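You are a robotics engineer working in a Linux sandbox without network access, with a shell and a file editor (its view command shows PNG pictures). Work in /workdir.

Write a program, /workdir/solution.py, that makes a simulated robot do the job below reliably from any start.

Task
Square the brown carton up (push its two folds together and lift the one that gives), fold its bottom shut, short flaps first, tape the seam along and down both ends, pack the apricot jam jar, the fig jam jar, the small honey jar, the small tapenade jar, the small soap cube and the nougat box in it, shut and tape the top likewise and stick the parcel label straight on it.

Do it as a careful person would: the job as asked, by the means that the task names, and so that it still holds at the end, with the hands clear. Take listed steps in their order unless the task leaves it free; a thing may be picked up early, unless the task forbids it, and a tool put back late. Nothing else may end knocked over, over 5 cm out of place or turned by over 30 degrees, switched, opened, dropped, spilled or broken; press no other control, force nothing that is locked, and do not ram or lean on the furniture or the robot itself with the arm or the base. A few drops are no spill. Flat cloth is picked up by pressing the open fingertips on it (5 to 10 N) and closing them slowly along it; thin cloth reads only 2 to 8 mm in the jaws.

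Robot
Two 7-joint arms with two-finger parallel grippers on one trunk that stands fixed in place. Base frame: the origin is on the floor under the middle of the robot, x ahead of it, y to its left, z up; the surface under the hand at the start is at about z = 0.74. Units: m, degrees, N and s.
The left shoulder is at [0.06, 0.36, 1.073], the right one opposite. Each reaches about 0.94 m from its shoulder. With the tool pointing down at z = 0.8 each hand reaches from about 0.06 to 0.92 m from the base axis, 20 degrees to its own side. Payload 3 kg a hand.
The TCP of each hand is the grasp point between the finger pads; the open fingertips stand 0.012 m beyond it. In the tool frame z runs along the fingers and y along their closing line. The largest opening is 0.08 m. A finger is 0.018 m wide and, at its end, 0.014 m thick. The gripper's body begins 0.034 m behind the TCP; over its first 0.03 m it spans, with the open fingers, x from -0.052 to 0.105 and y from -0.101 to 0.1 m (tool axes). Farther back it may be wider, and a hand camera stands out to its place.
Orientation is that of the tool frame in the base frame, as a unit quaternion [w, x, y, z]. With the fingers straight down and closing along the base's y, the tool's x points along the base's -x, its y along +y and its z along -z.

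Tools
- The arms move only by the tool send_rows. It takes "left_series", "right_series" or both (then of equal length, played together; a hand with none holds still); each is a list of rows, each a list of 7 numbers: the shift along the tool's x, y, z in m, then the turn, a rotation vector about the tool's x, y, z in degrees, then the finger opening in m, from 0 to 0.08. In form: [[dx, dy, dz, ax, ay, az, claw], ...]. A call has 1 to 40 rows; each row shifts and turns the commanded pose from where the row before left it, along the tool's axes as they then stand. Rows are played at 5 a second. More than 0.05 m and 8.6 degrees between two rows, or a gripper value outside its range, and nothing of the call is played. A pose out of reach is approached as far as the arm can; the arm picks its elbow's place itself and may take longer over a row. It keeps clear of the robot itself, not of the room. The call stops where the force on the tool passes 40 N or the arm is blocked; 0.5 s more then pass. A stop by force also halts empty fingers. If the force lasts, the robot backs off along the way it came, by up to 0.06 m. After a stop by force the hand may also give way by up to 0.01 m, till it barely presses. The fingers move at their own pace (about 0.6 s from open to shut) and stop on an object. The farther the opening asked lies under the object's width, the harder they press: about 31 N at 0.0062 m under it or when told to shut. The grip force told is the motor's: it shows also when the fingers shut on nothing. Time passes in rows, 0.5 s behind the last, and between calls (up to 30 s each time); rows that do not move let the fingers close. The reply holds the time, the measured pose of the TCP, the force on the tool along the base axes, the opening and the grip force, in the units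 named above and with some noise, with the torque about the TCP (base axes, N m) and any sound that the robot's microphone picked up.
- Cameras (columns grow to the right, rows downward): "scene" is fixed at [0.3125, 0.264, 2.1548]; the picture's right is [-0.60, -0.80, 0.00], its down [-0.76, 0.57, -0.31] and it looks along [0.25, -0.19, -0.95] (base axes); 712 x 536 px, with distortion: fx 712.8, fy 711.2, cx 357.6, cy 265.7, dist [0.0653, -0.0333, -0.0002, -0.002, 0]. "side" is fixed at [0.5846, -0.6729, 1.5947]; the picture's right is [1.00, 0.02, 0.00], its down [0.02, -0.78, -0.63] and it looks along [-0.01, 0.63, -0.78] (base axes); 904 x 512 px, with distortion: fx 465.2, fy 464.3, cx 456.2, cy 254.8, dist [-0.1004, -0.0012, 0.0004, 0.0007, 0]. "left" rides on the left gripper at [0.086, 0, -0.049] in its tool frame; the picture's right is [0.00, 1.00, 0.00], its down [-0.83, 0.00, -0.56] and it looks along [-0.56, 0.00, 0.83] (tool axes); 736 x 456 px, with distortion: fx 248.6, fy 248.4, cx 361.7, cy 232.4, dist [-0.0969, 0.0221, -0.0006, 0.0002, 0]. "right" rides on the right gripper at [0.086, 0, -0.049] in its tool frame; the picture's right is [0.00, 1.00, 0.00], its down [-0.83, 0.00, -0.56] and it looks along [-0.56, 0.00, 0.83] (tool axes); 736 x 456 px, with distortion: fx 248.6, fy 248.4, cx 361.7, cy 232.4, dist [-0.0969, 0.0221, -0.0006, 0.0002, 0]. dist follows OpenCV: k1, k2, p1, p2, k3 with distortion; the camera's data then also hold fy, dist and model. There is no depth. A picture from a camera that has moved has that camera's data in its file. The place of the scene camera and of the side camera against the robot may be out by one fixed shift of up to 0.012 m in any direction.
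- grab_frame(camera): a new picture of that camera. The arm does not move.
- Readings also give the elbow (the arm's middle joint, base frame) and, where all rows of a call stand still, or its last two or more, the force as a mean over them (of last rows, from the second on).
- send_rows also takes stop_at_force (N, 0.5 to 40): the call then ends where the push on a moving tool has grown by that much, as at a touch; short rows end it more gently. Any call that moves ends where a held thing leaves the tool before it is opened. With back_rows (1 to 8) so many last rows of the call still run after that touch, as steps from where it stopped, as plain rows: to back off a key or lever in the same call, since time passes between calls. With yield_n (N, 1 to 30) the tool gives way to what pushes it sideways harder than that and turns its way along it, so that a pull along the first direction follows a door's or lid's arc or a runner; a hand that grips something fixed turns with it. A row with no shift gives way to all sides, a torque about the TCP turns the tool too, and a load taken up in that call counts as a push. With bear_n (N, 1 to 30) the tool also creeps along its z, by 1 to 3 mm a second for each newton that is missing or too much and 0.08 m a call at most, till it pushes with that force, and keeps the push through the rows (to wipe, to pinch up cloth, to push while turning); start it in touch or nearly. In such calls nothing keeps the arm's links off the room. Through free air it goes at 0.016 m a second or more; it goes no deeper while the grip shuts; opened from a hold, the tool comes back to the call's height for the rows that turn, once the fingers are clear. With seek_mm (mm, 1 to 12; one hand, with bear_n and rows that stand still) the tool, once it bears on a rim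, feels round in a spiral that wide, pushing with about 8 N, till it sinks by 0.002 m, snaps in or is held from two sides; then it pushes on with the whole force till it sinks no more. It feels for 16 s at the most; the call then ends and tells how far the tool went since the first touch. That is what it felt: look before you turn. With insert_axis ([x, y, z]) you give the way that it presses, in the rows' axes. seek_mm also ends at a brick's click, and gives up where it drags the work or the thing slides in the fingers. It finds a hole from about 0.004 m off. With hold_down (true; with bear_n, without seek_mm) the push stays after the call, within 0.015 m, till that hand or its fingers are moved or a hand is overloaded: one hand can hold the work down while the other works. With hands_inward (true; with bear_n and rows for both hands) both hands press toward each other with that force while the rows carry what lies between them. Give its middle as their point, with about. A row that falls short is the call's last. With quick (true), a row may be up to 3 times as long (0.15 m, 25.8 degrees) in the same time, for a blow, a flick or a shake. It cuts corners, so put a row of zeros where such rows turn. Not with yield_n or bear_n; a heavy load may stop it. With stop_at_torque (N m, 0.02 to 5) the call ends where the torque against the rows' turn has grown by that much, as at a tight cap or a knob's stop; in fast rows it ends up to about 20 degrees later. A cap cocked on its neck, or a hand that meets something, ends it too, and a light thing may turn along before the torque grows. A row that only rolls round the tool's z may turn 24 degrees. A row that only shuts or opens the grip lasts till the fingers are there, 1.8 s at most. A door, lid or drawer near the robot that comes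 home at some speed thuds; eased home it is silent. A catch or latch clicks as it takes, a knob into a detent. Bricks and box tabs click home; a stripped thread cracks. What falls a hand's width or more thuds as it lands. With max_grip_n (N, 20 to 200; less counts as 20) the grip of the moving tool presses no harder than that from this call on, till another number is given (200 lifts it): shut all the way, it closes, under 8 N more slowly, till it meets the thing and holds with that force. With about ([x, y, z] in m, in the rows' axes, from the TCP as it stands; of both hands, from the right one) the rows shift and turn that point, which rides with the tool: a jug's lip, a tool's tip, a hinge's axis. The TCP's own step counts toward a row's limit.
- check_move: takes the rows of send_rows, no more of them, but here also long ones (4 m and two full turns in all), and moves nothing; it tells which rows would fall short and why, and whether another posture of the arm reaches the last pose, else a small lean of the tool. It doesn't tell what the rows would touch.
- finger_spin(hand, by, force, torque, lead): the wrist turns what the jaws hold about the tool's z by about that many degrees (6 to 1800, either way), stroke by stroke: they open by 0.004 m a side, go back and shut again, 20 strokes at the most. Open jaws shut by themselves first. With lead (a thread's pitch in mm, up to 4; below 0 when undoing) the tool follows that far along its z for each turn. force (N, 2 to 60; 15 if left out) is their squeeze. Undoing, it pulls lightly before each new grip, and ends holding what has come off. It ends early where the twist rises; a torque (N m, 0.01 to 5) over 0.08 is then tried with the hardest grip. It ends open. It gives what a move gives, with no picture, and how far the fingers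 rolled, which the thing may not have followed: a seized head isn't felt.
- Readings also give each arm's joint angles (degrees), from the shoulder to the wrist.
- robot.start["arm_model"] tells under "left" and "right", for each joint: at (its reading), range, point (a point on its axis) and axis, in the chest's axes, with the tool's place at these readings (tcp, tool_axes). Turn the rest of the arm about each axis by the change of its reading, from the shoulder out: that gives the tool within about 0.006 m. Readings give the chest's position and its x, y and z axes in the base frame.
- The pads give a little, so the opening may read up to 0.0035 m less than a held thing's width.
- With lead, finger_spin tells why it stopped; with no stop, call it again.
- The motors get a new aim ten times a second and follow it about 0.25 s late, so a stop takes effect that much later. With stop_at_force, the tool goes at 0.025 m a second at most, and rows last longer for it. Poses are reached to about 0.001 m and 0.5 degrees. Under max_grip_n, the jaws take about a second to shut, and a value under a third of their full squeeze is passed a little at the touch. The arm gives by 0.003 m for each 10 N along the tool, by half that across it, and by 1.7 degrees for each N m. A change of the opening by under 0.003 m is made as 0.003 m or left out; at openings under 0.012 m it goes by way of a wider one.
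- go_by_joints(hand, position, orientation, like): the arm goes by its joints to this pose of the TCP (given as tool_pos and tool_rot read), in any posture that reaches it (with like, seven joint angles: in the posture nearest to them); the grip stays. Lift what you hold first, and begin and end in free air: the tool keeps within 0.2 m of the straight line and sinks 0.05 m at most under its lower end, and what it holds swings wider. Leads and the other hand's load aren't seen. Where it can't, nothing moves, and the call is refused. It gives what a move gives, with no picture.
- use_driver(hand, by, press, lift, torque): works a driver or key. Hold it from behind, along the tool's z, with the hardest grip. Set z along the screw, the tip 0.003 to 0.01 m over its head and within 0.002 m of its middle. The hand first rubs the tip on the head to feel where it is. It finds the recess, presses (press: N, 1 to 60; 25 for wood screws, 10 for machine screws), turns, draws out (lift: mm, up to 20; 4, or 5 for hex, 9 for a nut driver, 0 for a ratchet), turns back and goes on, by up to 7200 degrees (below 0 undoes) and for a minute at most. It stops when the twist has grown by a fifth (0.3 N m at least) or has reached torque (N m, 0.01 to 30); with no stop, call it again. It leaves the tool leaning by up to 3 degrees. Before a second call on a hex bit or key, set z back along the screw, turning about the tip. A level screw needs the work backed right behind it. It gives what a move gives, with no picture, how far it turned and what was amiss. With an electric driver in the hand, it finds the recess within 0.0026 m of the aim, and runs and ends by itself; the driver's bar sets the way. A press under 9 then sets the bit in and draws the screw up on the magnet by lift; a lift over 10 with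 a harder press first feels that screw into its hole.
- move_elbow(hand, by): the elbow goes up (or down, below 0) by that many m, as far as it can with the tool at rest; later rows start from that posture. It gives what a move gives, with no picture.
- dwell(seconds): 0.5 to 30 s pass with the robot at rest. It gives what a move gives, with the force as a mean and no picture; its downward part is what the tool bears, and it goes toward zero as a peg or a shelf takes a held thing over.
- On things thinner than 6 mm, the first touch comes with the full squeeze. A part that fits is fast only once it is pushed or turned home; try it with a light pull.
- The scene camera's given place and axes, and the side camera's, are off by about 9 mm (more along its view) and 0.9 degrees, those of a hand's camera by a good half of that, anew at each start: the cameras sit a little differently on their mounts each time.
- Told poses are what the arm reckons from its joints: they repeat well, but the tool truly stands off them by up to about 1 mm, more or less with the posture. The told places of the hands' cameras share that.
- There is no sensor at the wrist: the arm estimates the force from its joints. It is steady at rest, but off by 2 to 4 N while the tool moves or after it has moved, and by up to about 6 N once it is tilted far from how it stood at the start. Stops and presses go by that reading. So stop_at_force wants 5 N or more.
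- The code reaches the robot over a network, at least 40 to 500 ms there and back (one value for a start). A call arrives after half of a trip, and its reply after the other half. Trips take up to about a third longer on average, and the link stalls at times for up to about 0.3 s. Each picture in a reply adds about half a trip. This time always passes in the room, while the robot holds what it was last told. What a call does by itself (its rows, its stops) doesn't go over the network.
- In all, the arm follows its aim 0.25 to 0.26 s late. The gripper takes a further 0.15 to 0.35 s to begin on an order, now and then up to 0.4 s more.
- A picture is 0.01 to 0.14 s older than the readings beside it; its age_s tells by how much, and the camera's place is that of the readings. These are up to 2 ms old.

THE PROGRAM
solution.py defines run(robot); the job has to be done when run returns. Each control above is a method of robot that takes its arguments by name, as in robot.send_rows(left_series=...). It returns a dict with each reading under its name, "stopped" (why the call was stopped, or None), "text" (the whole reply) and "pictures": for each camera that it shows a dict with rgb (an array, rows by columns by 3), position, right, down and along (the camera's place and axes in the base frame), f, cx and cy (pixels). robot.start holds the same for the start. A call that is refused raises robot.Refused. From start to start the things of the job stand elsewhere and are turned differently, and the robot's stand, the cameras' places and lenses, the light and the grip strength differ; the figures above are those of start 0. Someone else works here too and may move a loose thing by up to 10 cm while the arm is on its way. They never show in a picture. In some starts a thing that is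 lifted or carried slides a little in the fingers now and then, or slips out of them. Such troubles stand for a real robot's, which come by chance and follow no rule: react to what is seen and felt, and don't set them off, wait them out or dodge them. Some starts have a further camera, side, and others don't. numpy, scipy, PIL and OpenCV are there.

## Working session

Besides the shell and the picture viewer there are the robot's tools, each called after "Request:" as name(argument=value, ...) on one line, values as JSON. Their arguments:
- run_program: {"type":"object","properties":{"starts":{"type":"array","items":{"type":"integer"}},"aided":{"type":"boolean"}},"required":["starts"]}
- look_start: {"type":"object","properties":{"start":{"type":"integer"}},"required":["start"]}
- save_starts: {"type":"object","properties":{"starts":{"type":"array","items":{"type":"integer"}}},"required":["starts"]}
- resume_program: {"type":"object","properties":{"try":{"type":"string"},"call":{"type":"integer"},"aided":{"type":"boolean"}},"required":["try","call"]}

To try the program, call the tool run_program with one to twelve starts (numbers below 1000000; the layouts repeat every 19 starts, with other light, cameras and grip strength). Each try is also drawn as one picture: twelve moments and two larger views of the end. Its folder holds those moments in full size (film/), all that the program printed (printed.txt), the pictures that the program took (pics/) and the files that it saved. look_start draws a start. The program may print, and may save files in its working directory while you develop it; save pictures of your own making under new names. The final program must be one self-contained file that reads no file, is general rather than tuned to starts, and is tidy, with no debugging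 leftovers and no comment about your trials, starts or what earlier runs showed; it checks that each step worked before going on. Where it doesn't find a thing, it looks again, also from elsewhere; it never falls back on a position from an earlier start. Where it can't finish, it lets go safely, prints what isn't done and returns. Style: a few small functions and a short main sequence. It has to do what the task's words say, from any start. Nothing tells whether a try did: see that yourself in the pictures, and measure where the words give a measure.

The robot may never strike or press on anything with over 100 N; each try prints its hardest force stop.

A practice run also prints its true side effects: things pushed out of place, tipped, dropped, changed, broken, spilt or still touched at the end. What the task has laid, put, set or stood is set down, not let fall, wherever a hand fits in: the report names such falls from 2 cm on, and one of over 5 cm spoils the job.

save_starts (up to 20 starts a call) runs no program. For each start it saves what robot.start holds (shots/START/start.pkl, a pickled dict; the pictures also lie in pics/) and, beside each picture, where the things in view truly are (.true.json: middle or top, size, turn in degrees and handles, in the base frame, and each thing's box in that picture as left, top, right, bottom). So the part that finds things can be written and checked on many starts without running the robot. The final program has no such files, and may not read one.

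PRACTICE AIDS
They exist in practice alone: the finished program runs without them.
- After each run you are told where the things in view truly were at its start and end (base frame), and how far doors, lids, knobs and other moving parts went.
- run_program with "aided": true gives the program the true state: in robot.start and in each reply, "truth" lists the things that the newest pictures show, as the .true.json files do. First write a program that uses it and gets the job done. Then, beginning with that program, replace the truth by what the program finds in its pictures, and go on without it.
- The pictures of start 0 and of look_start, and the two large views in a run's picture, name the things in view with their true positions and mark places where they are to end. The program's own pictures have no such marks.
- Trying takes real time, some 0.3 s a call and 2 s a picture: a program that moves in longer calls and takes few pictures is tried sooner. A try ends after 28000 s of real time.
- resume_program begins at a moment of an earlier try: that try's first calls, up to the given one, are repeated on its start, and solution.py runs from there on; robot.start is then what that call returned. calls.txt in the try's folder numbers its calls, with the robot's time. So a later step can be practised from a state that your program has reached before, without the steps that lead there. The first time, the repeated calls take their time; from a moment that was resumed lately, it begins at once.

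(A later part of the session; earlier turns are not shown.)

Request:
run_program(starts=[38,39,41,44,46,47,50,52,54,56], aided=true)

```text
start 38: the program ran to its end; ended at 403 s after 158 calls; force stops 0; side effects: none; picture: runs/059_start38/film.png
truly, at the start (base frame, m): brown carton middle [0.552, 0.057, 0.741], turned -55.0 degrees; apricot jam jar middle [0.734, 0.365, 0.774], turned -134.0 degrees; brown carton inside top [0.517, 0.033, 0.813], turned -55.0 degrees; fig jam jar middle [0.677, 0.305, 0.774], turned -134.0 degrees; small honey jar middle [0.795, 0.306, 0.774], turned -134.0 degrees; small tapenade jar middle [0.739, 0.247, 0.774], turned -134.0 degrees; small soap cube middle [0.672, 0.423, 0.767], turned -134.0 degrees; nougat box middle [0.616, 0.364, 0.765], turned -134.0 degrees; parcel label middle [0.621, -0.453, 0.815], turned -99.0 degrees; brown carton back wall middle [0.632, -0.057, 0.75], turned to 178.0 degrees (shut 90.0, open 0.0); brown carton back bottom flap middle [0.564, -0.105, 0.75], turned to 0.0 degrees (shut 90.0, open 0.0); brown carton back top flap middle [0.7, -0.01, 0.75], turned to 0.0 degrees (shut 90.0, open 0.0); brown carton front bottom flap middle [0.484, 0.009, 0.741], turned to 0.0 degrees (shut 90.0, open 0.0); brown carton left wall middle [0.534, 0.082, 0.747], turned to 2.0 degrees (shut 90.0, open 0.0); brown carton front top flap middle [0.619, 0.105, 0.741], turned to 0.0 degrees (shut 90.0, open 0.0); brown carton left bottom flap middle [0.469, 0.036, 0.747], turned to 0.0 degrees (shut 90.0, open 0.0)
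truly, at the end (base frame, m): brown carton middle [0.611, 0.063, 0.858], turned 176.0 degrees; apricot jam jar middle [0.734, 0.365, 0.774], turned -134.0 degrees; brown carton inside top [0.606, -0.008, 0.9], turned 176.0 degrees; fig jam jar middle [0.677, 0.305, 0.774], turned -134.0 degrees; small honey jar middle [0.795, 0.306, 0.774], turned -134.0 degrees; small tapenade jar middle [0.739, 0.247, 0.774], turned -134.0 degrees; small soap cube middle [0.672, 0.423, 0.767], turned -134.0 degrees; nougat box middle [0.616, 0.364, 0.765], turned -134.0 degrees; parcel label middle [0.621, -0.453, 0.815], turned -99.0 degrees; brown carton left bottom flap middle [0.673, -0.013, 0.902], turned to 89.7 degrees (shut 90.0, open 0.0); brown carton back bottom flap middle [0.606, -0.044, 0.905], turned to 90.0 degrees (shut 90.0, open 0.0); brown carton left wall middle [0.708, -0.015, 0.858], turned to 90.8 degrees (shut 90.0, open 0.0); brown carton back wall middle [0.603, -0.08, 0.858], turned to 89.2 degrees (shut 90.0, open 0.0); brown carton front bottom flap middle [0.608, 0.028, 0.905], turned to 90.0 degrees (shut 90.0, open 0.0); brown carton right bottom flap middle [0.541, -0.003, 0.902], turned to 89.7 degrees (shut 90.0, open 0.0); carton leaflet middle [0.928, -0.216, 0.873], turned -100.0 degrees
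truly, parts that move: brown carton back wall turns from 90 (shut) to 0 (open) degrees: 178 at the start, 46.7 to 178 on the way, 89.2 at the end; brown carton back bottom flap turns from 90 (shut) to 0 (open) degrees: 0 at the start, -55.3 to 90.1 on the way, 90 at the end; brown carton back top flap turns from 90 (shut) to 0 (open) degrees: 0 at the start, 0 to 0.9 on the way, 0.9 at the end; brown carton front bottom flap turns from 90 (shut) to 0 (open) degrees: 0 at the start, -56.6 to 90.1 on the way, 90 at the end; brown carton left wall turns from 90 (shut) to 0 (open) degrees: 2 at the start, 2 to 133.3 on the way, 90.8 at the end; brown carton front top flap turns from 90 (shut) to 0 (open) degrees: 0 at the start, 0 to 0.2 on the way, 0.2 at the end; brown carton left bottom flap turns from 90 (shut) to 0 (open) degrees: 0 at the start, 0 to 102.4 on the way, 89.7 at the end; brown carton left top flap turns from 90 (shut) to 0 (open) degrees: 0 at the start, 0 to 0 on the way, 0 at the end

start 39: the program ran to its end; ended at 344 s after 151 calls; force stops 0; side effects: pc gun is still touched; picture: runs/059_start39/film.png
truly, at the start (base frame, m): brown carton middle [0.616, -0.018, 0.741], turned -71.0 degrees; apricot jam jar middle [0.778, 0.273, 0.774], turned -89.0 degrees; brown carton inside top [0.576, -0.032, 0.813], turned -71.0 degrees; fig jam jar middle [0.779, 0.191, 0.774], turned -89.0 degrees; small honey jar middle [0.863, 0.274, 0.774], turned -89.0 degrees; small tapenade jar middle [0.864, 0.192, 0.774], turned -89.0 degrees; small soap cube middle [0.693, 0.272, 0.767], turned -89.0 degrees; nougat box middle [0.694, 0.19, 0.765], turned -89.0 degrees; parcel label middle [0.74, -0.507, 0.815], turned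 -87.0 degrees; brown carton back bottom flap middle [0.582, -0.178, 0.75], turned to 0.0 degrees (shut 90.0, open 0.0); green tape gun middle [0.664, -0.318, 0.769], turned 1.0 degrees; brown carton back wall middle [0.66, -0.151, 0.75], turned to 178.0 degrees (shut 90.0, open 0.0); brown carton front bottom flap middle [0.537, -0.045, 0.741], turned to 0.0 degrees (shut 90.0, open 0.0); brown carton back top flap middle [0.739, -0.124, 0.75], turned to 0.0 degrees (shut 90.0, open 0.0); brown carton right top flap middle [0.745, -0.154, 0.744], turned to -0.0 degrees (shut 90.0, open 0.0); brown carton left bottom flap middle [0.531, -0.015, 0.747], turned to 0.0 degrees (shut 90.0, open 0.0)
truly, at the end (base frame, m): brown carton middle [0.623, 0.045, 0.858], turned 180.0 degrees; apricot jam jar middle [0.778, 0.273, 0.774], turned -89.0 degrees; brown carton inside top [0.622, -0.027, 0.9], turned 180.0 degrees; fig jam jar middle [0.779, 0.191, 0.774], turned -89.0 degrees; small honey jar middle [0.863, 0.274, 0.774], turned -89.0 degrees; small tapenade jar middle [0.864, 0.192, 0.774], turned -89.0 degrees; small soap cube middle [0.693, 0.272, 0.767], turned -89.0 degrees; nougat box middle [0.694, 0.19, 0.765], turned -89.0 degrees; parcel label middle [0.74, -0.507, 0.815], turned -87.0 degrees; green tape gun middle [0.386, -0.047, 0.877], turned 12.0 degrees; brown carton front bottom flap middle [0.622, 0.009, 0.906], turned to 89.0 degrees (shut 90.0, open 0.0); brown carton right bottom flap middle [0.556, -0.026, 0.902], turned to 89.6 degrees (shut 90.0, open 0.0); brown carton back bottom flap middle [0.621, -0.063, 0.906], turned to 88.9 degrees (shut 90.0, open 0.0); brown carton left bottom flap middle [0.688, -0.027, 0.902], turned to 89.6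 degrees (shut 90.0, open 0.0); brown carton right wall middle [0.52, -0.026, 0.858], turned to 89.7 degrees (shut 90.0, open 0.0); brown carton right top flap middle [0.52, -0.026, 0.778], turned to 0.5 degrees (shut 90.0, open 0.0)
truly, parts that move: brown carton back bottom flap turns from 90 (shut) to 0 (open) degrees: 0 at the start, -57.3 to 90.2 on the way, 88.9 at the end; brown carton back wall turns from 90 (shut) to 0 (open) degrees: 178 at the start, 45.8 to 178 on the way, 90.3 at the end; brown carton front bottom flap turns from 90 (shut) to 0 (open) degrees: 0 at the start, -56.1 to 90 on the way, 89 at the end; brown carton back top flap turns from 90 (shut) to 0 (open) degrees: 0 at the start, 0 to 0.4 on the way, 0.4 at the end; brown carton right top flap turns from 90 (shut) to 0 (open) degrees: -0 at the start, -0 to 0.5 on the way, 0.5 at the end; brown carton left bottom flap turns from 90 (shut) to 0 (open) degrees: 0 at the start, 0 to 102.9 on the way, 89.6 at the end; brown carton left top flap turns from 90 (shut) to 0 (open) degrees: 0 at the start, 0 to 0 on the way, 0 at the end; brown carton right bottom flap turns from 90 (shut) to 0 (open) degrees: -0 at the start, -0 to 102.9 on the way, 89.6 at the end

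start 41: the program ran to its end; ended at 878 s after 374 calls; force stops 0; side effects: none; picture: runs/059_start41/film.png
truly, at the start (base frame, m): brown carton middle [0.666, -0.041, 0.741], turned -123.0 degrees; apricot jam jar middle [0.661, 0.257, 0.774], turned -179.0 degrees; brown carton inside top [0.631, -0.018, 0.813], turned -123.0 degrees; fig jam jar middle [0.579, 0.255, 0.774], turned -179.0 degrees; small honey jar middle [0.663, 0.172, 0.774], turned -179.0 degrees; small tapenade jar middle [0.581, 0.17, 0.774], turned -179.0 degrees; small soap cube middle [0.659, 0.342, 0.767], turned -179.0 degrees; nougat box middle [0.578, 0.34, 0.765], turned -179.0 degrees; parcel label middle [0.689, -0.509, 0.815], turned -92.0 degrees; brown carton back wall middle [0.59, -0.158, 0.75], turned to 178.0 degrees (shut 90.0, open 0.0); brown carton right wall middle [0.573, -0.183, 0.744], turned to 2.0 degrees (shut 90.0, open 0.0); brown carton back top flap middle [0.659, -0.203, 0.75], turned to 0.0 degrees (shut 90.0, open 0.0); brown carton right top flap middle [0.64, -0.227, 0.744], turned to -0.0 degrees (shut 90.0, open 0.0); brown carton back bottom flap middle [0.52, -0.113, 0.75], turned to 0.0 degrees (shut 90.0, open 0.0); brown carton right bottom flap middle [0.506, -0.14, 0.744], turned to -0.0 degrees (shut 90.0, open 0.0); green tape gun middle [0.671, -0.344, 0.769], turned -1.0 degrees
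truly, at the end (base frame, m): brown carton middle [0.569, 0.018, 0.789], turned 0.0 degrees; apricot jam jar middle [0.638, -0.084, 0.775], turned -178.0 degrees; brown carton inside top [0.569, -0.053, 0.747], turned 0.0 degrees; fig jam jar middle [0.637, -0.017, 0.775], turned -177.0 degrees; small honey jar middle [0.5, -0.083, 0.775], turned -179.0 degrees; small tapenade jar middle [0.499, -0.018, 0.775], turned -179.0 degrees; small soap cube middle [0.569, -0.085, 0.765], turned -180.0 degrees; nougat box middle [0.568, -0.019, 0.763], turned -180.0 degrees; parcel label middle [0.57, -0.026, 0.838], turned -89.0 degrees; brown carton left top flap middle [0.503, -0.053, 0.833], turned to 89.9 degrees (shut 90.0, open 0.0); brown carton right top flap middle [0.636, -0.053, 0.833], turned to 89.9 degrees (shut 90.0, open 0.0); brown carton front top flap middle [0.569, -0.017, 0.836], turned to 90.2 degrees (shut 90.0, open 0.0); brown carton back top flap middle [0.57, -0.089, 0.836], turned to 90.1 degrees (shut 90.0, open 0.0); brown carton left wall middle [0.468, -0.053, 0.789], turned to 89.3 degrees (shut 90.0, open 0.0); brown carton right wall middle [0.671, -0.053, 0.789], turned to 89.3 degrees (shut 90.0, open 0.0); brown carton back wall middle [0.57, -0.125, 0.789], turned to 90.7 degrees (shut 90.0, open 0.0)
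truly, parts that move: brown carton back wall turns from 90 (shut) to 0 (open) degrees: 178 at the start, 46.2 to 178 on the way, 90.7 at the end; brown carton right wall turns from 90 (shut) to 0 (open) degrees: 2 at the start, 2 to 133.8 on the way, 89.3 at the end; brown carton back top flap turns from 90 (shut) to 0 (open) degrees: 0 at the start, -124.5 to 90.3 on the way, 90.1 at the end; brown carton right top flap turns from 90 (shut) to 0 (open) degrees: -0 at the start, -99.6 to 114.7 on the way, 89.9 at the end; brown carton back bottom flap turns from 90 (shut) to 0 (open) degrees: 0 at the start, -55.8 to 90.3 on the way, 90 at the end; brown carton right bottom flap turns from 90 (shut) to 0 (open) degrees: -0 at the start, -0 to 103.1 on the way, 89.7 at the end; brown carton left bottom flap turns from 90 (shut) to 0 (open) degrees: 0 at the start, 0 to 102.7 on the way, 89.7 at the end; brown carton front bottom flap turns from 90 (shut) to 0 (open) degrees: 0 at the start, -56.1 to 90.3 on the way, 90 at the end

start 44: the program ran to its end; ended at 310 s after 122 calls; force stops 1, the hardest at 45 N; side effects: pc gun is still touched; picture: runs/059_start44/film.png
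truly, at the start (base frame, m): brown carton middle [0.562, -0.103, 0.741], turned -71.0 degrees; apricot jam jar middle [0.667, 0.182, 0.774], turned 12.0 degrees; brown carton inside top [0.523, -0.117, 0.813], turned -71.0 degrees; fig jam jar middle [0.747, 0.199, 0.774], turned 12.0 degrees; small honey jar middle [0.649, 0.265, 0.774], turned 12.0 degrees; small tapenade jar middle [0.729, 0.282, 0.774], turned 12.0 degrees; small soap cube middle [0.685, 0.099, 0.767], turned 12.0 degrees; nougat box middle [0.765, 0.116, 0.765], turned 12.0 degrees; parcel label middle [0.653, -0.568, 0.815], turned -73.0 degrees; brown carton back bottom flap middle [0.53, -0.262, 0.75], turned to 0.0 degrees (shut 90.0, open 0.0); brown carton back wall middle [0.608, -0.235, 0.75], turned to 178.0 degrees (shut 90.0, open 0.0); brown carton front bottom flap middle [0.484, -0.13, 0.741], turned to 0.0 degrees (shut 90.0, open 0.0); brown carton left bottom flap middle [0.477, -0.101, 0.747], turned to 0.0 degrees (shut 90.0, open 0.0); green tape gun middle [0.603, -0.398, 0.769], turned 1.0 degrees; brown carton left wall middle [0.552, -0.075, 0.747], turned to 2.0 degrees (shut 90.0, open 0.0); brown carton back top flap middle [0.687, -0.208, 0.75], turned to 0.0 degrees (shut 90.0, open 0.0)
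truly, at the end (base frame, m): brown carton middle [0.41, 0.005, 0.858], turned 178.0 degrees; apricot jam jar middle [0.674, 0.18, 0.774], turned 14.0 degrees; brown carton inside top [0.407, -0.066, 0.9], turned 178.0 degrees; fig jam jar middle [0.753, 0.2, 0.774], turned 14.0 degrees; small honey jar middle [0.652, 0.262, 0.774], turned 15.0 degrees; small tapenade jar middle [0.732, 0.283, 0.774], turned 15.0 degrees; small soap cube middle [0.695, 0.098, 0.767], turned 14.0 degrees; nougat box middle [0.774, 0.118, 0.765], turned 14.0 degrees; parcel label middle [0.653, -0.568, 0.815], turned -73.0 degrees; green tape gun middle [0.378, -0.09, 1.05], turned 9.0 degrees; brown carton right bottom flap middle [0.341, -0.064, 0.902], turned to 89.9 degrees (shut 90.0, open 0.0); brown carton left bottom flap middle [0.473, -0.069, 0.902], turned to 89.9 degrees (shut 90.0, open 0.0); brown carton back bottom flap middle [0.406, -0.103, 0.905], turned to 90.2 degrees (shut 90.0, open 0.0); brown carton left wall middle [0.509, -0.07, 0.858], turned to 89.8 degrees (shut 90.0, open 0.0); brown carton front bottom flap middle [0.409, -0.03, 0.905], turned to 90.2 degrees (shut 90.0, open 0.0); brown carton right wall middle [0.306, -0.063, 0.858], turned to 89.8 degrees (shut 90.0, open 0.0)
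truly, parts that move: brown carton back bottom flap turns from 90 (shut) to 0 (open) degrees: 0 at the start, -56 to 90.3 on the way, 90.2 at the end; brown carton back wall turns from 90 (shut) to 0 (open) degrees: 178 at the start, 46 to 178 on the way, 90.2 at the end; brown carton front bottom flap turns from 90 (shut) to 0 (open) degrees: 0 at the start, -56.3 to 90.3 on the way, 90.2 at the end; brown carton left bottom flap turns from 90 (shut) to 0 (open) degrees: 0 at the start, 0 to 102.7 on the way, 89.9 at the end; brown carton left wall turns from 90 (shut) to 0 (open) degrees: 2 at the start, 2 to 134 on the way, 89.8 at the end; brown carton back top flap turns from 90 (shut) to 0 (open) degrees: 0 at the start, 0 to 0.5 on the way, 0.5 at the end; brown carton front top flap turns from 90 (shut) to 0 (open) degrees: 0 at the start, 0 to 0.2 on the way, 0.2 at the end; brown carton right top flap turns from 90 (shut) to 0 (open) degrees: -0 at the start, -0 to -0 on the way, -0 at the end

start 46: the program ran to its end; ended at 366 s after 161 calls; force stops 1, the hardest at 40 N; side effects: none; picture: runs/059_start46/film.png
truly, at the start (base frame, m): apricot jam jar middle [0.632, 0.468, 0.774], turned -106.0 degrees; brown carton inside top [0.646, 0.152, 0.813], turned -126.0 degrees; fig jam jar middle [0.61, 0.39, 0.774], turned -106.0 degrees; small honey jar middle [0.714, 0.445, 0.774], turned -106.0 degrees; small tapenade jar middle [0.692, 0.367, 0.774], turned -106.0 degrees; small soap cube middle [0.55, 0.491, 0.767], turned -106.0 degrees; nougat box middle [0.528, 0.413, 0.765], turned -106.0 degrees; parcel label middle [0.69, -0.404, 0.815], turned -97.0 degrees; brown carton back wall middle [0.598, 0.014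, 0.75], turned to 178.0 degrees (shut 90.0, open 0.0); brown carton back top flap middle [0.665, -0.035, 0.75], turned to 0.0 degrees (shut 90.0, open 0.0); brown carton right wall middle [0.581, -0.011, 0.744], turned to 2.0 degrees (shut 90.0, open 0.0); brown carton right top flap middle [0.645, -0.057, 0.744], turned to -0.0 degrees (shut 90.0, open 0.0); brown carton back bottom flap middle [0.531, 0.063, 0.75], turned to 0.0 degrees (shut 90.0, open 0.0); brown carton right bottom flap middle [0.516, 0.036, 0.744], turned to -0.0 degrees (shut 90.0, open 0.0); brown carton front top flap middle [0.748, 0.079, 0.741], turned to 0.0 degrees (shut 90.0, open 0.0); brown carton left wall middle [0.698, 0.152, 0.747], turned to 2.0 degrees (shut 90.0, open 0.0)
truly, at the end (base frame, m): brown carton middle [0.617, 0.068, 0.858], turned 180.0 degrees; apricot jam jar middle [0.632, 0.468, 0.774], turned -106.0 degrees; brown carton inside top [0.617, -0.003, 0.9], turned 180.0 degrees; fig jam jar middle [0.61, 0.39, 0.774], turned -106.0 degrees; small honey jar middle [0.714, 0.445, 0.774], turned -106.0 degrees; small tapenade jar middle [0.692, 0.367, 0.774], turned -106.0 degrees; small soap cube middle [0.55, 0.491, 0.767], turned -106.0 degrees; nougat box middle [0.528, 0.413, 0.765], turned -106.0 degrees; parcel label middle [0.69, -0.404, 0.815], turned -97.0 degrees; brown carton left bottom flap middle [0.682, -0.004, 0.902], turned to 89.9 degrees (shut 90.0, open 0.0); brown carton back bottom flap middle [0.615, -0.039, 0.905], turned to 90.1 degrees (shut 90.0, open 0.0); brown carton left wall middle [0.718, -0.004, 0.858], turned to 89.5 degrees (shut 90.0, open 0.0); brown carton back wall middle [0.615, -0.075, 0.858], turned to 90.5 degrees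 (shut 90.0, open 0.0); brown carton front bottom flap middle [0.617, 0.033, 0.905], turned to 90.3 degrees (shut 90.0, open 0.0); brown carton right bottom flap middle [0.55, -0.003, 0.902], turned to 89.9 degrees (shut 90.0, open 0.0); carton leaflet middle [0.942, -0.167, 0.873], turned -88.0 degrees
truly, parts that move: brown carton back wall turns from 90 (shut) to 0 (open) degrees: 178 at the start, 46.7 to 178 on the way, 90.5 at the end; brown carton back top flap turns from 90 (shut) to 0 (open) degrees: 0 at the start, 0 to 0.8 on the way, 0.8 at the end; brown carton right wall turns from 90 (shut) to 0 (open) degrees: 2 at the start, 2 to 133.3 on the way, 89.5 at the end; brown carton right top flap turns from 90 (shut) to 0 (open) degrees: -0 at the start, -0 to 0.3 on the way, 0.2 at the end; brown carton back bottom flap turns from 90 (shut) to 0 (open) degrees: 0 at the start, -56.6 to 90.3 on the way, 90.1 at the end; brown carton right bottom flap turns from 90 (shut) to 0 (open) degrees: -0 at the start, -0 to 102.4 on the way, 89.9 at the end; brown carton front top flap turns from 90 (shut) to 0 (open) degrees: 0 at the start, 0 to 1.1 on the way, 1.1 at the end; brown carton left wall turns from 90 (shut) to 0 (open) degrees: 2 at the start, 2 to 103 on the way, 89.5 at the end

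start 47: the program ran to its end; ended at 945 s after 425 calls; force stops 1, the hardest at 40 N; side effects: pc label is still touched; picture: runs/059_start47/film.png
truly, at the start (base frame, m): brown carton middle [0.587, 0.035, 0.741], turned -69.0 degrees; apricot jam jar middle [0.591, 0.318, 0.774], turned 69.0 degrees; brown carton inside top [0.547, 0.02, 0.813], turned -69.0 degrees; fig jam jar middle [0.62, 0.395, 0.774], turned 69.0 degrees; small honey jar middle [0.512, 0.348, 0.774], turned 69.0 degrees; small tapenade jar middle [0.541, 0.425, 0.774], turned 69.0 degrees; small soap cube middle [0.671, 0.288, 0.767], turned 69.0 degrees; nougat box middle [0.7, 0.365, 0.765], turned 69.0 degrees; parcel label middle [0.612, -0.463, 0.815], turned -83.0 degrees; goods tray middle [0.606, 0.357, 0.748], turned 69.0 degrees; brown carton front bottom flap middle [0.509, 0.005, 0.741], turned to 0.0 degrees (shut 90.0, open 0.0); brown carton left bottom flap middle [0.502, 0.035, 0.747], turned to 0.0 degrees (shut 90.0, open 0.0); brown carton back bottom flap middle [0.559, -0.125, 0.75], turned to 0.0 degrees (shut 90.0, open 0.0); brown carton left wall middle [0.576, 0.063, 0.747], turned to 2.0 degrees (shut 90.0, open 0.0); brown carton back wall middle [0.636, -0.096, 0.75], turned to 178.0 degrees (shut 90.0, open 0.0); brown carton left top flap middle [0.651, 0.091, 0.747], turned to 0.0 degrees (shut 90.0, open 0.0)
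truly, at the end (base frame, m): brown carton middle [0.573, 0.049, 0.789], turned 0.0 degrees; apricot jam jar middle [0.633, -0.053, 0.775], turned 70.0 degrees; brown carton inside top [0.573, -0.022, 0.747], turned 0.0 degrees; fig jam jar middle [0.643, 0.016, 0.775], turned 70.0 degrees; small tapenade jar middle [0.503, 0.012, 0.775], turned 70.0 degrees; parcel label middle [0.728, -0.307, 1.054], turned 0.0 degrees; carton leaflet middle [0.895, -0.241, 0.873], turned -82.0 degrees; green tape gun middle [0.598, -0.306, 0.769], turned 0.0 degrees; brown carton front top flap middle [0.573, 0.014, 0.836], turned to 90.3 degrees (shut 90.0, open 0.0); brown carton back top flap middle [0.573, -0.058, 0.836], turned to 90.2 degrees (shut 90.0, open 0.0); brown carton right top flap middle [0.639, -0.021, 0.833], turned to 89.9 degrees (shut 90.0, open 0.0); brown carton left top flap middle [0.507, -0.023, 0.833], turned to 89.9 degrees (shut 90.0, open 0.0); label feeder middle [0.638, -0.46, 0.777], turned -83.0 degrees; brown carton back wall middle [0.574, -0.094, 0.789], turned to 90.0 degrees (shut 90.0, open 0.0); brown carton right wall middle [0.675, -0.021, 0.789], turned to 90.0 degrees (shut 90.0, open 0.0); brown carton left wall middle [0.471, -0.023, 0.789], turned to 90.0 degrees (shut 90.0, open 0.0)
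truly, parts that move: brown carton front bottom flap turns from 90 (shut) to 0 (open) degrees: 0 at the start, -57.5 to 90.3 on the way, 90 at the end; brown carton left bottom flap turns from 90 (shut) to 0 (open) degrees: 0 at the start, 0 to 102.5 on the way, 89.7 at the end; brown carton back bottom flap turns from 90 (shut) to 0 (open) degrees: 0 at the start, -57.5 to 90.3 on the way, 90 at the end; brown carton left wall turns from 90 (shut) to 0 (open) degrees: 2 at the start, 2 to 134.8 on the way, 90 at the end; brown carton back wall turns from 90 (shut) to 0 (open) degrees: 178 at the start, 45.2 to 178 on the way, 90 at the end; brown carton left top flap turns from 90 (shut) to 0 (open) degrees: 0 at the start, -98.6 to 111.5 on the way, 89.9 at the end; brown carton right bottom flap turns from 90 (shut) to 0 (open) degrees: -0 at the start, -0 to 103 on the way, 89.7 at the end; brown carton right wall turns from 90 (shut) to 0 (open) degrees: 2 at the start, 2 to 90 on the way, 90 at the end

start 50: the program ran to its end; ended at 861 s after 379 calls; force stops 0; side effects: none; picture: runs/059_start50/film.png
truly, at the start (base frame, m): brown carton middle [0.572, -0.003, 0.741], turned -95.0 degrees; apricot jam jar middle [0.705, 0.261, 0.774], turned -100.0 degrees; brown carton inside top [0.53, 0.001, 0.813], turned -95.0 degrees; fig jam jar middle [0.691, 0.18, 0.774], turned -100.0 degrees; small honey jar middle [0.789, 0.246, 0.774], turned -100.0 degrees; small tapenade jar middle [0.774, 0.165, 0.774], turned -100.0 degrees; small soap cube middle [0.621, 0.275, 0.767], turned -100.0 degrees; nougat box middle [0.607, 0.195, 0.765], turned -100.0 degrees; parcel label middle [0.636, -0.512, 0.815], turned -83.0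 degrees; green tape gun middle [0.581, -0.33, 0.769], turned -2.0 degrees; brown carton back top flap middle [0.642, -0.15, 0.75], turned to 0.0 degrees (shut 90.0, open 0.0); brown carton right wall middle [0.557, -0.173, 0.744], turned to 2.0 degrees (shut 90.0, open 0.0); brown carton back wall middle [0.559, -0.142, 0.75], turned to 178.0 degrees (shut 90.0, open 0.0); brown carton right bottom flap middle [0.477, -0.165, 0.744], turned to -0.0 degrees (shut 90.0, open 0.0); brown carton back bottom flap middle [0.477, -0.135, 0.75], turned to 0.0 degrees (shut 90.0, open 0.0); goods tray middle [0.698, 0.22, 0.748], turned -100.0 degrees
truly, at the end (base frame, m): brown carton middle [0.576, 0.031, 0.789], turned 1.0 degrees; apricot jam jar middle [0.646, -0.068, 0.775], turned -98.0 degrees; brown carton inside top [0.577, -0.041, 0.747], turned 1.0 degrees; fig jam jar middle [0.645, -0.001, 0.775], turned -98.0 degrees; small honey jar middle [0.508, -0.071, 0.775], turned -98.0 degrees; small tapenade jar middle [0.507, -0.004, 0.775], turned -98.0 degrees; small soap cube middle [0.576, -0.071, 0.765], turned -90.0 degrees; nougat box middle [0.575, -0.002, 0.763], turned -89.0 degrees; parcel label middle [0.568, -0.013, 0.838], turned -89.0 degrees; brown carton back top flap middle [0.576, -0.077, 0.836], turned to 90.1 degrees (shut 90.0, open 0.0); brown carton left top flap middle [0.51, -0.042, 0.833], turned to 89.9 degrees (shut 90.0, open 0.0); brown carton back wall middle [0.576, -0.112, 0.789], turned to 89.5 degrees (shut 90.0, open 0.0); brown carton front top flap middle [0.576, -0.005, 0.836], turned to 90.2 degrees (shut 90.0, open 0.0); green tape gun middle [0.586, -0.322, 0.769], turned 0.0 degrees; brown carton right top flap middle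 [0.642, -0.039, 0.833], turned to 89.9 degrees (shut 90.0, open 0.0); brown carton left wall middle [0.474, -0.043, 0.789], turned to 90.5 degrees (shut 90.0, open 0.0)
truly, parts that move: brown carton back top flap turns from 90 (shut) to 0 (open) degrees: 0 at the start, -124.4 to 90.3 on the way, 90.1 at the end; brown carton right wall turns from 90 (shut) to 0 (open) degrees: 2 at the start, 2 to 133.4 on the way, 90.5 at the end; brown carton back wall turns from 90 (shut) to 0 (open) degrees: 178 at the start, 46.6 to 178 on the way, 89.5 at the end; brown carton right bottom flap turns from 90 (shut) to 0 (open) degrees: -0 at the start, -0 to 102.7 on the way, 89.7 at the end; brown carton back bottom flap turns from 90 (shut) to 0 (open) degrees: 0 at the start, -55.9 to 90.3 on the way, 90 at the end; brown carton left bottom flap turns from 90 (shut) to 0 (open) degrees: 0 at the start, 0 to 102.7 on the way, 89.7 at the end; brown carton right top flap turns from 90 (shut) to 0 (open) degrees: -0 at the start, -96.4 to 111.1 on the way, 89.9 at the end; brown carton left wall turns from 90 (shut) to 0 (open) degrees: 2 at the start, 2 to 133.4 on the way, 90.5 at the end

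start 52: the program ran to its end; ended at 335 s after 126 calls; force stops 0; side effects: none; picture: runs/059_start52/film.png
truly, at the start (base frame, m): brown carton middle [0.608, 0.136, 0.741], turned -80.0 degrees; apricot jam jar middle [0.75, 0.424, 0.774], turned -166.0 degrees; brown carton inside top [0.567, 0.129, 0.813], turned -80.0 degrees; fig jam jar middle [0.671, 0.405, 0.774], turned -166.0 degrees; small honey jar middle [0.771, 0.342, 0.774], turned -166.0 degrees; small tapenade jar middle [0.691, 0.322, 0.774], turned -166.0 degrees; small soap cube middle [0.73, 0.507, 0.767], turned -166.0 degrees; nougat box middle [0.65, 0.487, 0.765], turned -166.0 degrees; parcel label middle [0.715, -0.356, 0.815], turned -107.0 degrees; brown carton back wall middle [0.632, -0.002, 0.75], turned to 178.0 degrees (shut 90.0, open 0.0); brown carton back top flap middle [0.714, 0.012, 0.75], turned to 0.0 degrees (shut 90.0, open 0.0); brown carton back bottom flap middle [0.55, -0.016, 0.75], turned to 0.0 degrees (shut 90.0, open 0.0); green tape gun middle [0.648, -0.176, 0.769], turned -10.0 degrees; brown carton front top flap middle [0.69, 0.15, 0.741], turned to 0.0 degrees (shut 90.0, open 0.0); brown carton left wall middle [0.603, 0.165, 0.747], turned to 2.0 degrees (shut 90.0, open 0.0); brown carton front bottom flap middle [0.527, 0.122, 0.741], turned to 0.0 degrees (shut 90.0, open 0.0)
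truly, at the end (base frame, m): brown carton middle [0.612, 0.123, 0.858], turned 177.0 degrees; apricot jam jar middle [0.75, 0.424, 0.774], turned -166.0 degrees; brown carton inside top [0.608, 0.051, 0.9], turned 177.0 degrees; fig jam jar middle [0.671, 0.405, 0.774], turned -166.0 degrees; small honey jar middle [0.771, 0.342, 0.774], turned -166.0 degrees; small tapenade jar middle [0.691, 0.322, 0.774], turned -166.0 degrees; small soap cube middle [0.73, 0.507, 0.767], turned -166.0 degrees; nougat box middle [0.65, 0.487, 0.765], turned -166.0 degrees; parcel label middle [0.715, -0.356, 0.815], turned -107.0 degrees; brown carton front bottom flap middle [0.61, 0.095, 0.927], turned to 52.4 degrees (shut 90.0, open 0.0); brown carton back bottom flap middle [0.601, 0.008, 0.927], turned to 52.5 degrees (shut 90.0, open 0.0); brown carton right bottom flap middle [0.539, 0.053, 0.903], turned to 88.7 degrees (shut 90.0, open 0.0); brown carton left bottom flap middle [0.672, 0.05, 0.903], turned to 88.7 degrees (shut 90.0, open 0.0); brown carton right wall middle [0.504, 0.056, 0.858], turned to 87.6 degrees (shut 90.0, open 0.0); brown carton back wall middle [0.599, -0.02, 0.858], turned to 92.4 degrees (shut 90.0, open 0.0); brown carton left wall middle [0.707, 0.046, 0.858], turned to 87.6 degrees (shut 90.0, open 0.0)
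truly, parts that move: brown carton back wall turns from 90 (shut) to 0 (open) degrees: 178 at the start, 45.7 to 178 on the way, 92.4 at the end; brown carton back top flap turns from 90 (shut) to 0 (open) degrees: 0 at the start, 0 to 0.5 on the way, 0.5 at the end; brown carton back bottom flap turns from 90 (shut) to 0 (open) degrees: 0 at the start, -57.2 to 90.1 on the way, 52.5 at the end; brown carton front top flap turns from 90 (shut) to 0 (open) degrees: 0 at the start, 0 to 0.1 on the way, 0.1 at the end; brown carton left wall turns from 90 (shut) to 0 (open) degrees: 2 at the start, 2 to 134.3 on the way, 87.6 at the end; brown carton front bottom flap turns from 90 (shut) to 0 (open) degrees: 0 at the start, -56.9 to 90 on the way, 52.4 at the end; brown carton left bottom flap turns from 90 (shut) to 0 (open) degrees: 0 at the start, 0 to 102.6 on the way, 88.7 at the end; brown carton left top flap turns from 90 (shut) to 0 (open) degrees: 0 at the start, 0 to 0 on the way, 0 at the end

start 54: the program ran to its end; ended at 239 s after 95 calls; force stops 1, the hardest at 40 N; side effects: none; picture: runs/059_start54/film.png
truly, at the start (base frame, m): brown carton middle [0.629, 0.031, 0.741], turned -82.0 degrees; apricot jam jar middle [0.649, 0.33, 0.774], turned 172.0 degrees; brown carton inside top [0.588, 0.025, 0.813], turned -82.0 degrees; fig jam jar middle [0.568, 0.341, 0.774], turned 172.0 degrees; small honey jar middle [0.636, 0.245, 0.774], turned 172.0 degrees; small tapenade jar middle [0.555, 0.257, 0.774], turned 172.0 degrees; small soap cube middle [0.661, 0.414, 0.767], turned 172.0 degrees; nougat box middle [0.58, 0.426, 0.765], turned 172.0 degrees; parcel label middle [0.598, -0.456, 0.815], turned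 -100.0 degrees; brown carton back wall middle [0.649, -0.107, 0.75], turned to 178.0 degrees (shut 90.0, open 0.0); brown carton back bottom flap middle [0.567, -0.119, 0.75], turned to 0.0 degrees (shut 90.0, open 0.0); green tape gun middle [0.622, -0.283, 0.769], turned -3.0 degrees; brown carton back top flap middle [0.731, -0.096, 0.75], turned to 0.0 degrees (shut 90.0, open 0.0); goods tray middle [0.608, 0.336, 0.748], turned 172.0 degrees; brown carton front bottom flap middle [0.547, 0.02, 0.741], turned to 0.0 degrees (shut 90.0, open 0.0); brown carton left wall middle [0.625, 0.061, 0.747], turned to 2.0 degrees (shut 90.0, open 0.0)
truly, at the end (base frame, m): brown carton middle [0.598, 0.093, 0.858], turned -179.0 degrees; apricot jam jar middle [0.649, 0.33, 0.774], turned 172.0 degrees; brown carton inside top [0.599, 0.021, 0.9], turned -179.0 degrees; fig jam jar middle [0.568, 0.341, 0.774], turned 172.0 degrees; small honey jar middle [0.636, 0.245, 0.774], turned 172.0 degrees; small tapenade jar middle [0.555, 0.257, 0.774], turned 172.0 degrees; small soap cube middle [0.661, 0.414, 0.767], turned 172.0 degrees; nougat box middle [0.58, 0.426, 0.765], turned 172.0 degrees; parcel label middle [0.598, -0.456, 0.815], turned -100.0 degrees; brown carton back bottom flap middle [0.598, -0.049, 0.941], turned to 3.1 degrees (shut 90.0, open 0.0); brown carton front bottom flap middle [0.597, 0.109, 0.937], turned to -26.5 degrees (shut 90.0, open 0.0); brown carton left bottom flap middle [0.671, 0.023, 0.923], turned to 53.8 degrees (shut 90.0, open 0.0); brown carton back wall middle [0.598, -0.05, 0.858], turned to 91.3 degrees (shut 90.0, open 0.0); brown carton right bottom flap middle [0.525, 0.019, 0.923], turned to 53.8 degrees (shut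 90.0, open 0.0); brown carton left wall middle [0.699, 0.023, 0.858], turned to 88.7 degrees (shut 90.0, open 0.0); brown carton right wall middle [0.496, 0.019, 0.858], turned to 88.7 degrees (shut 90.0, open 0.0)
truly, parts that move: brown carton back wall turns from 90 (shut) to 0 (open) degrees: 178 at the start, 46.1 to 178 on the way, 91.3 at the end; brown carton back bottom flap turns from 90 (shut) to 0 (open) degrees: 0 at the start, -56.6 to 20.3 on the way, 3.1 at the end; brown carton back top flap turns from 90 (shut) to 0 (open) degrees: 0 at the start, -0.9 to 0.3 on the way, -0.5 at the end; brown carton front bottom flap turns from 90 (shut) to 0 (open) degrees: 0 at the start, -56.6 to 0.1 on the way, -26.5 at the end; brown carton left wall turns from 90 (shut) to 0 (open) degrees: 2 at the start, 2 to 133.9 on the way, 88.7 at the end; brown carton left bottom flap turns from 90 (shut) to 0 (open) degrees: 0 at the start, 0 to 102.7 on the way, 53.8 at the end; brown carton right bottom flap turns from 90 (shut) to 0 (open) degrees: -0 at the start, -0 to 102.9 on the way, 53.8 at the end; brown carton right wall turns from 90 (shut) to 0 (open) degrees: 2 at the start, 2 to 91.8 on the way, 88.7 at the end

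start 56: the program ran to its end; ended at 906 s after 376 calls; force stops 1, the hardest at 40 N; side effects: none; picture: runs/059_start56/film.png
truly, at the start (base frame, m): brown carton middle [0.612, -0.063, 0.741], turned -89.0 degrees; apricot jam jar middle [0.694, 0.233, 0.774], turned -134.0 degrees; brown carton inside top [0.57, -0.064, 0.813], turned -89.0 degrees; fig jam jar middle [0.636, 0.174, 0.774], turned -134.0 degrees; small honey jar middle [0.755, 0.174, 0.774], turned -134.0 degrees; small tapenade jar middle [0.697, 0.115, 0.774], turned -134.0 degrees; small soap cube middle [0.633, 0.292, 0.767], turned -134.0 degrees; nougat box middle [0.576, 0.234, 0.765], turned -134.0 degrees; parcel label middle [0.659, -0.562, 0.815], turned -84.0 degrees; brown carton back wall middle [0.615, -0.203, 0.75], turned to 178.0 degrees (shut 90.0, open 0.0); brown carton back bottom flap middle [0.532, -0.205, 0.75], turned to 0.0 degrees (shut 90.0, open 0.0); green tape gun middle [0.59, -0.378, 0.769], turned 8.0 degrees; brown carton back top flap middle [0.698, -0.201, 0.75], turned to 0.0 degrees (shut 90.0, open 0.0); goods tray middle [0.665, 0.204, 0.748], turned -134.0 degrees; brown carton front bottom flap middle [0.529, -0.065, 0.741], turned to 0.0 degrees (shut 90.0, open 0.0); brown carton left wall middle [0.611, -0.033, 0.747], turned to 2.0 degrees (shut 90.0, open 0.0)
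truly, at the end (base frame, m): brown carton middle [0.572, -0.009, 0.789], turned 0.0 degrees; brown carton inside top [0.571, -0.08, 0.747], turned 0.0 degrees; nougat box middle [0.573, -0.045, 0.763], turned -90.0 degrees; parcel label middle [0.574, -0.052, 0.838], turned -90.0 degrees; brown carton right top flap middle [0.638, -0.081, 0.833], turned to 89.8 degrees (shut 90.0, open 0.0); brown carton front top flap middle [0.572, -0.044, 0.836], turned to 90.2 degrees (shut 90.0, open 0.0); brown carton back top flap middle [0.573, -0.116, 0.836], turned to 90.1 degrees (shut 90.0, open 0.0); brown carton right wall middle [0.674, -0.081, 0.789], turned to 89.3 degrees (shut 90.0, open 0.0); brown carton left top flap middle [0.506, -0.079, 0.833], turned to 89.8 degrees (shut 90.0, open 0.0); brown carton back wall middle [0.573, -0.152, 0.789], turned to 90.7 degrees (shut 90.0, open 0.0); brown carton front bottom flap middle [0.572, -0.044, 0.741], turned to 90.0 degrees (shut 90.0, open 0.0); brown carton back bottom flap middle [0.573, -0.116, 0.741], turned to 90.0 degrees (shut 90.0, open 0.0); brown carton left wall middle [0.471, -0.08, 0.789], turned to 89.3 degrees (shut 90.0, open 0.0); brown carton left bottom flap middle [0.506, -0.079, 0.745], turned to 89.7 degrees (shut 90.0, open 0.0); goods tray middle [0.665, 0.204, 0.748], turned -134.0 degrees; green tape gun middle [0.596, -0.382, 0.769], turned 3.0 degrees
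truly, parts that move: brown carton back wall turns from 90 (shut) to 0 (open) degrees: 178 at the start, 46 to 178 on the way, 90.7 at the end; brown carton back bottom flap turns from 90 (shut) to 0 (open) degrees: 0 at the start, -57 to 90.3 on the way, 90 at the end; brown carton back top flap turns from 90 (shut) to 0 (open) degrees: 0 at the start, -123.1 to 90.3 on the way, 90.1 at the end; brown carton front bottom flap turns from 90 (shut) to 0 (open) degrees: 0 at the start, -56.7 to 90.3 on the way, 90 at the end; brown carton left wall turns from 90 (shut) to 0 (open) degrees: 2 at the start, 2 to 134 on the way, 89.3 at the end; brown carton left bottom flap turns from 90 (shut) to 0 (open) degrees: 0 at the start, 0 to 102.7 on the way, 89.7 at the end; brown carton front top flap turns from 90 (shut) to 0 (open) degrees: 0 at the start, -145.9 to 90.3 on the way, 90.2 at the end; brown carton right bottom flap turns from 90 (shut) to 0 (open) degrees: -0 at the start, -0 to 102.8 on the way, 89.7 at the end
```

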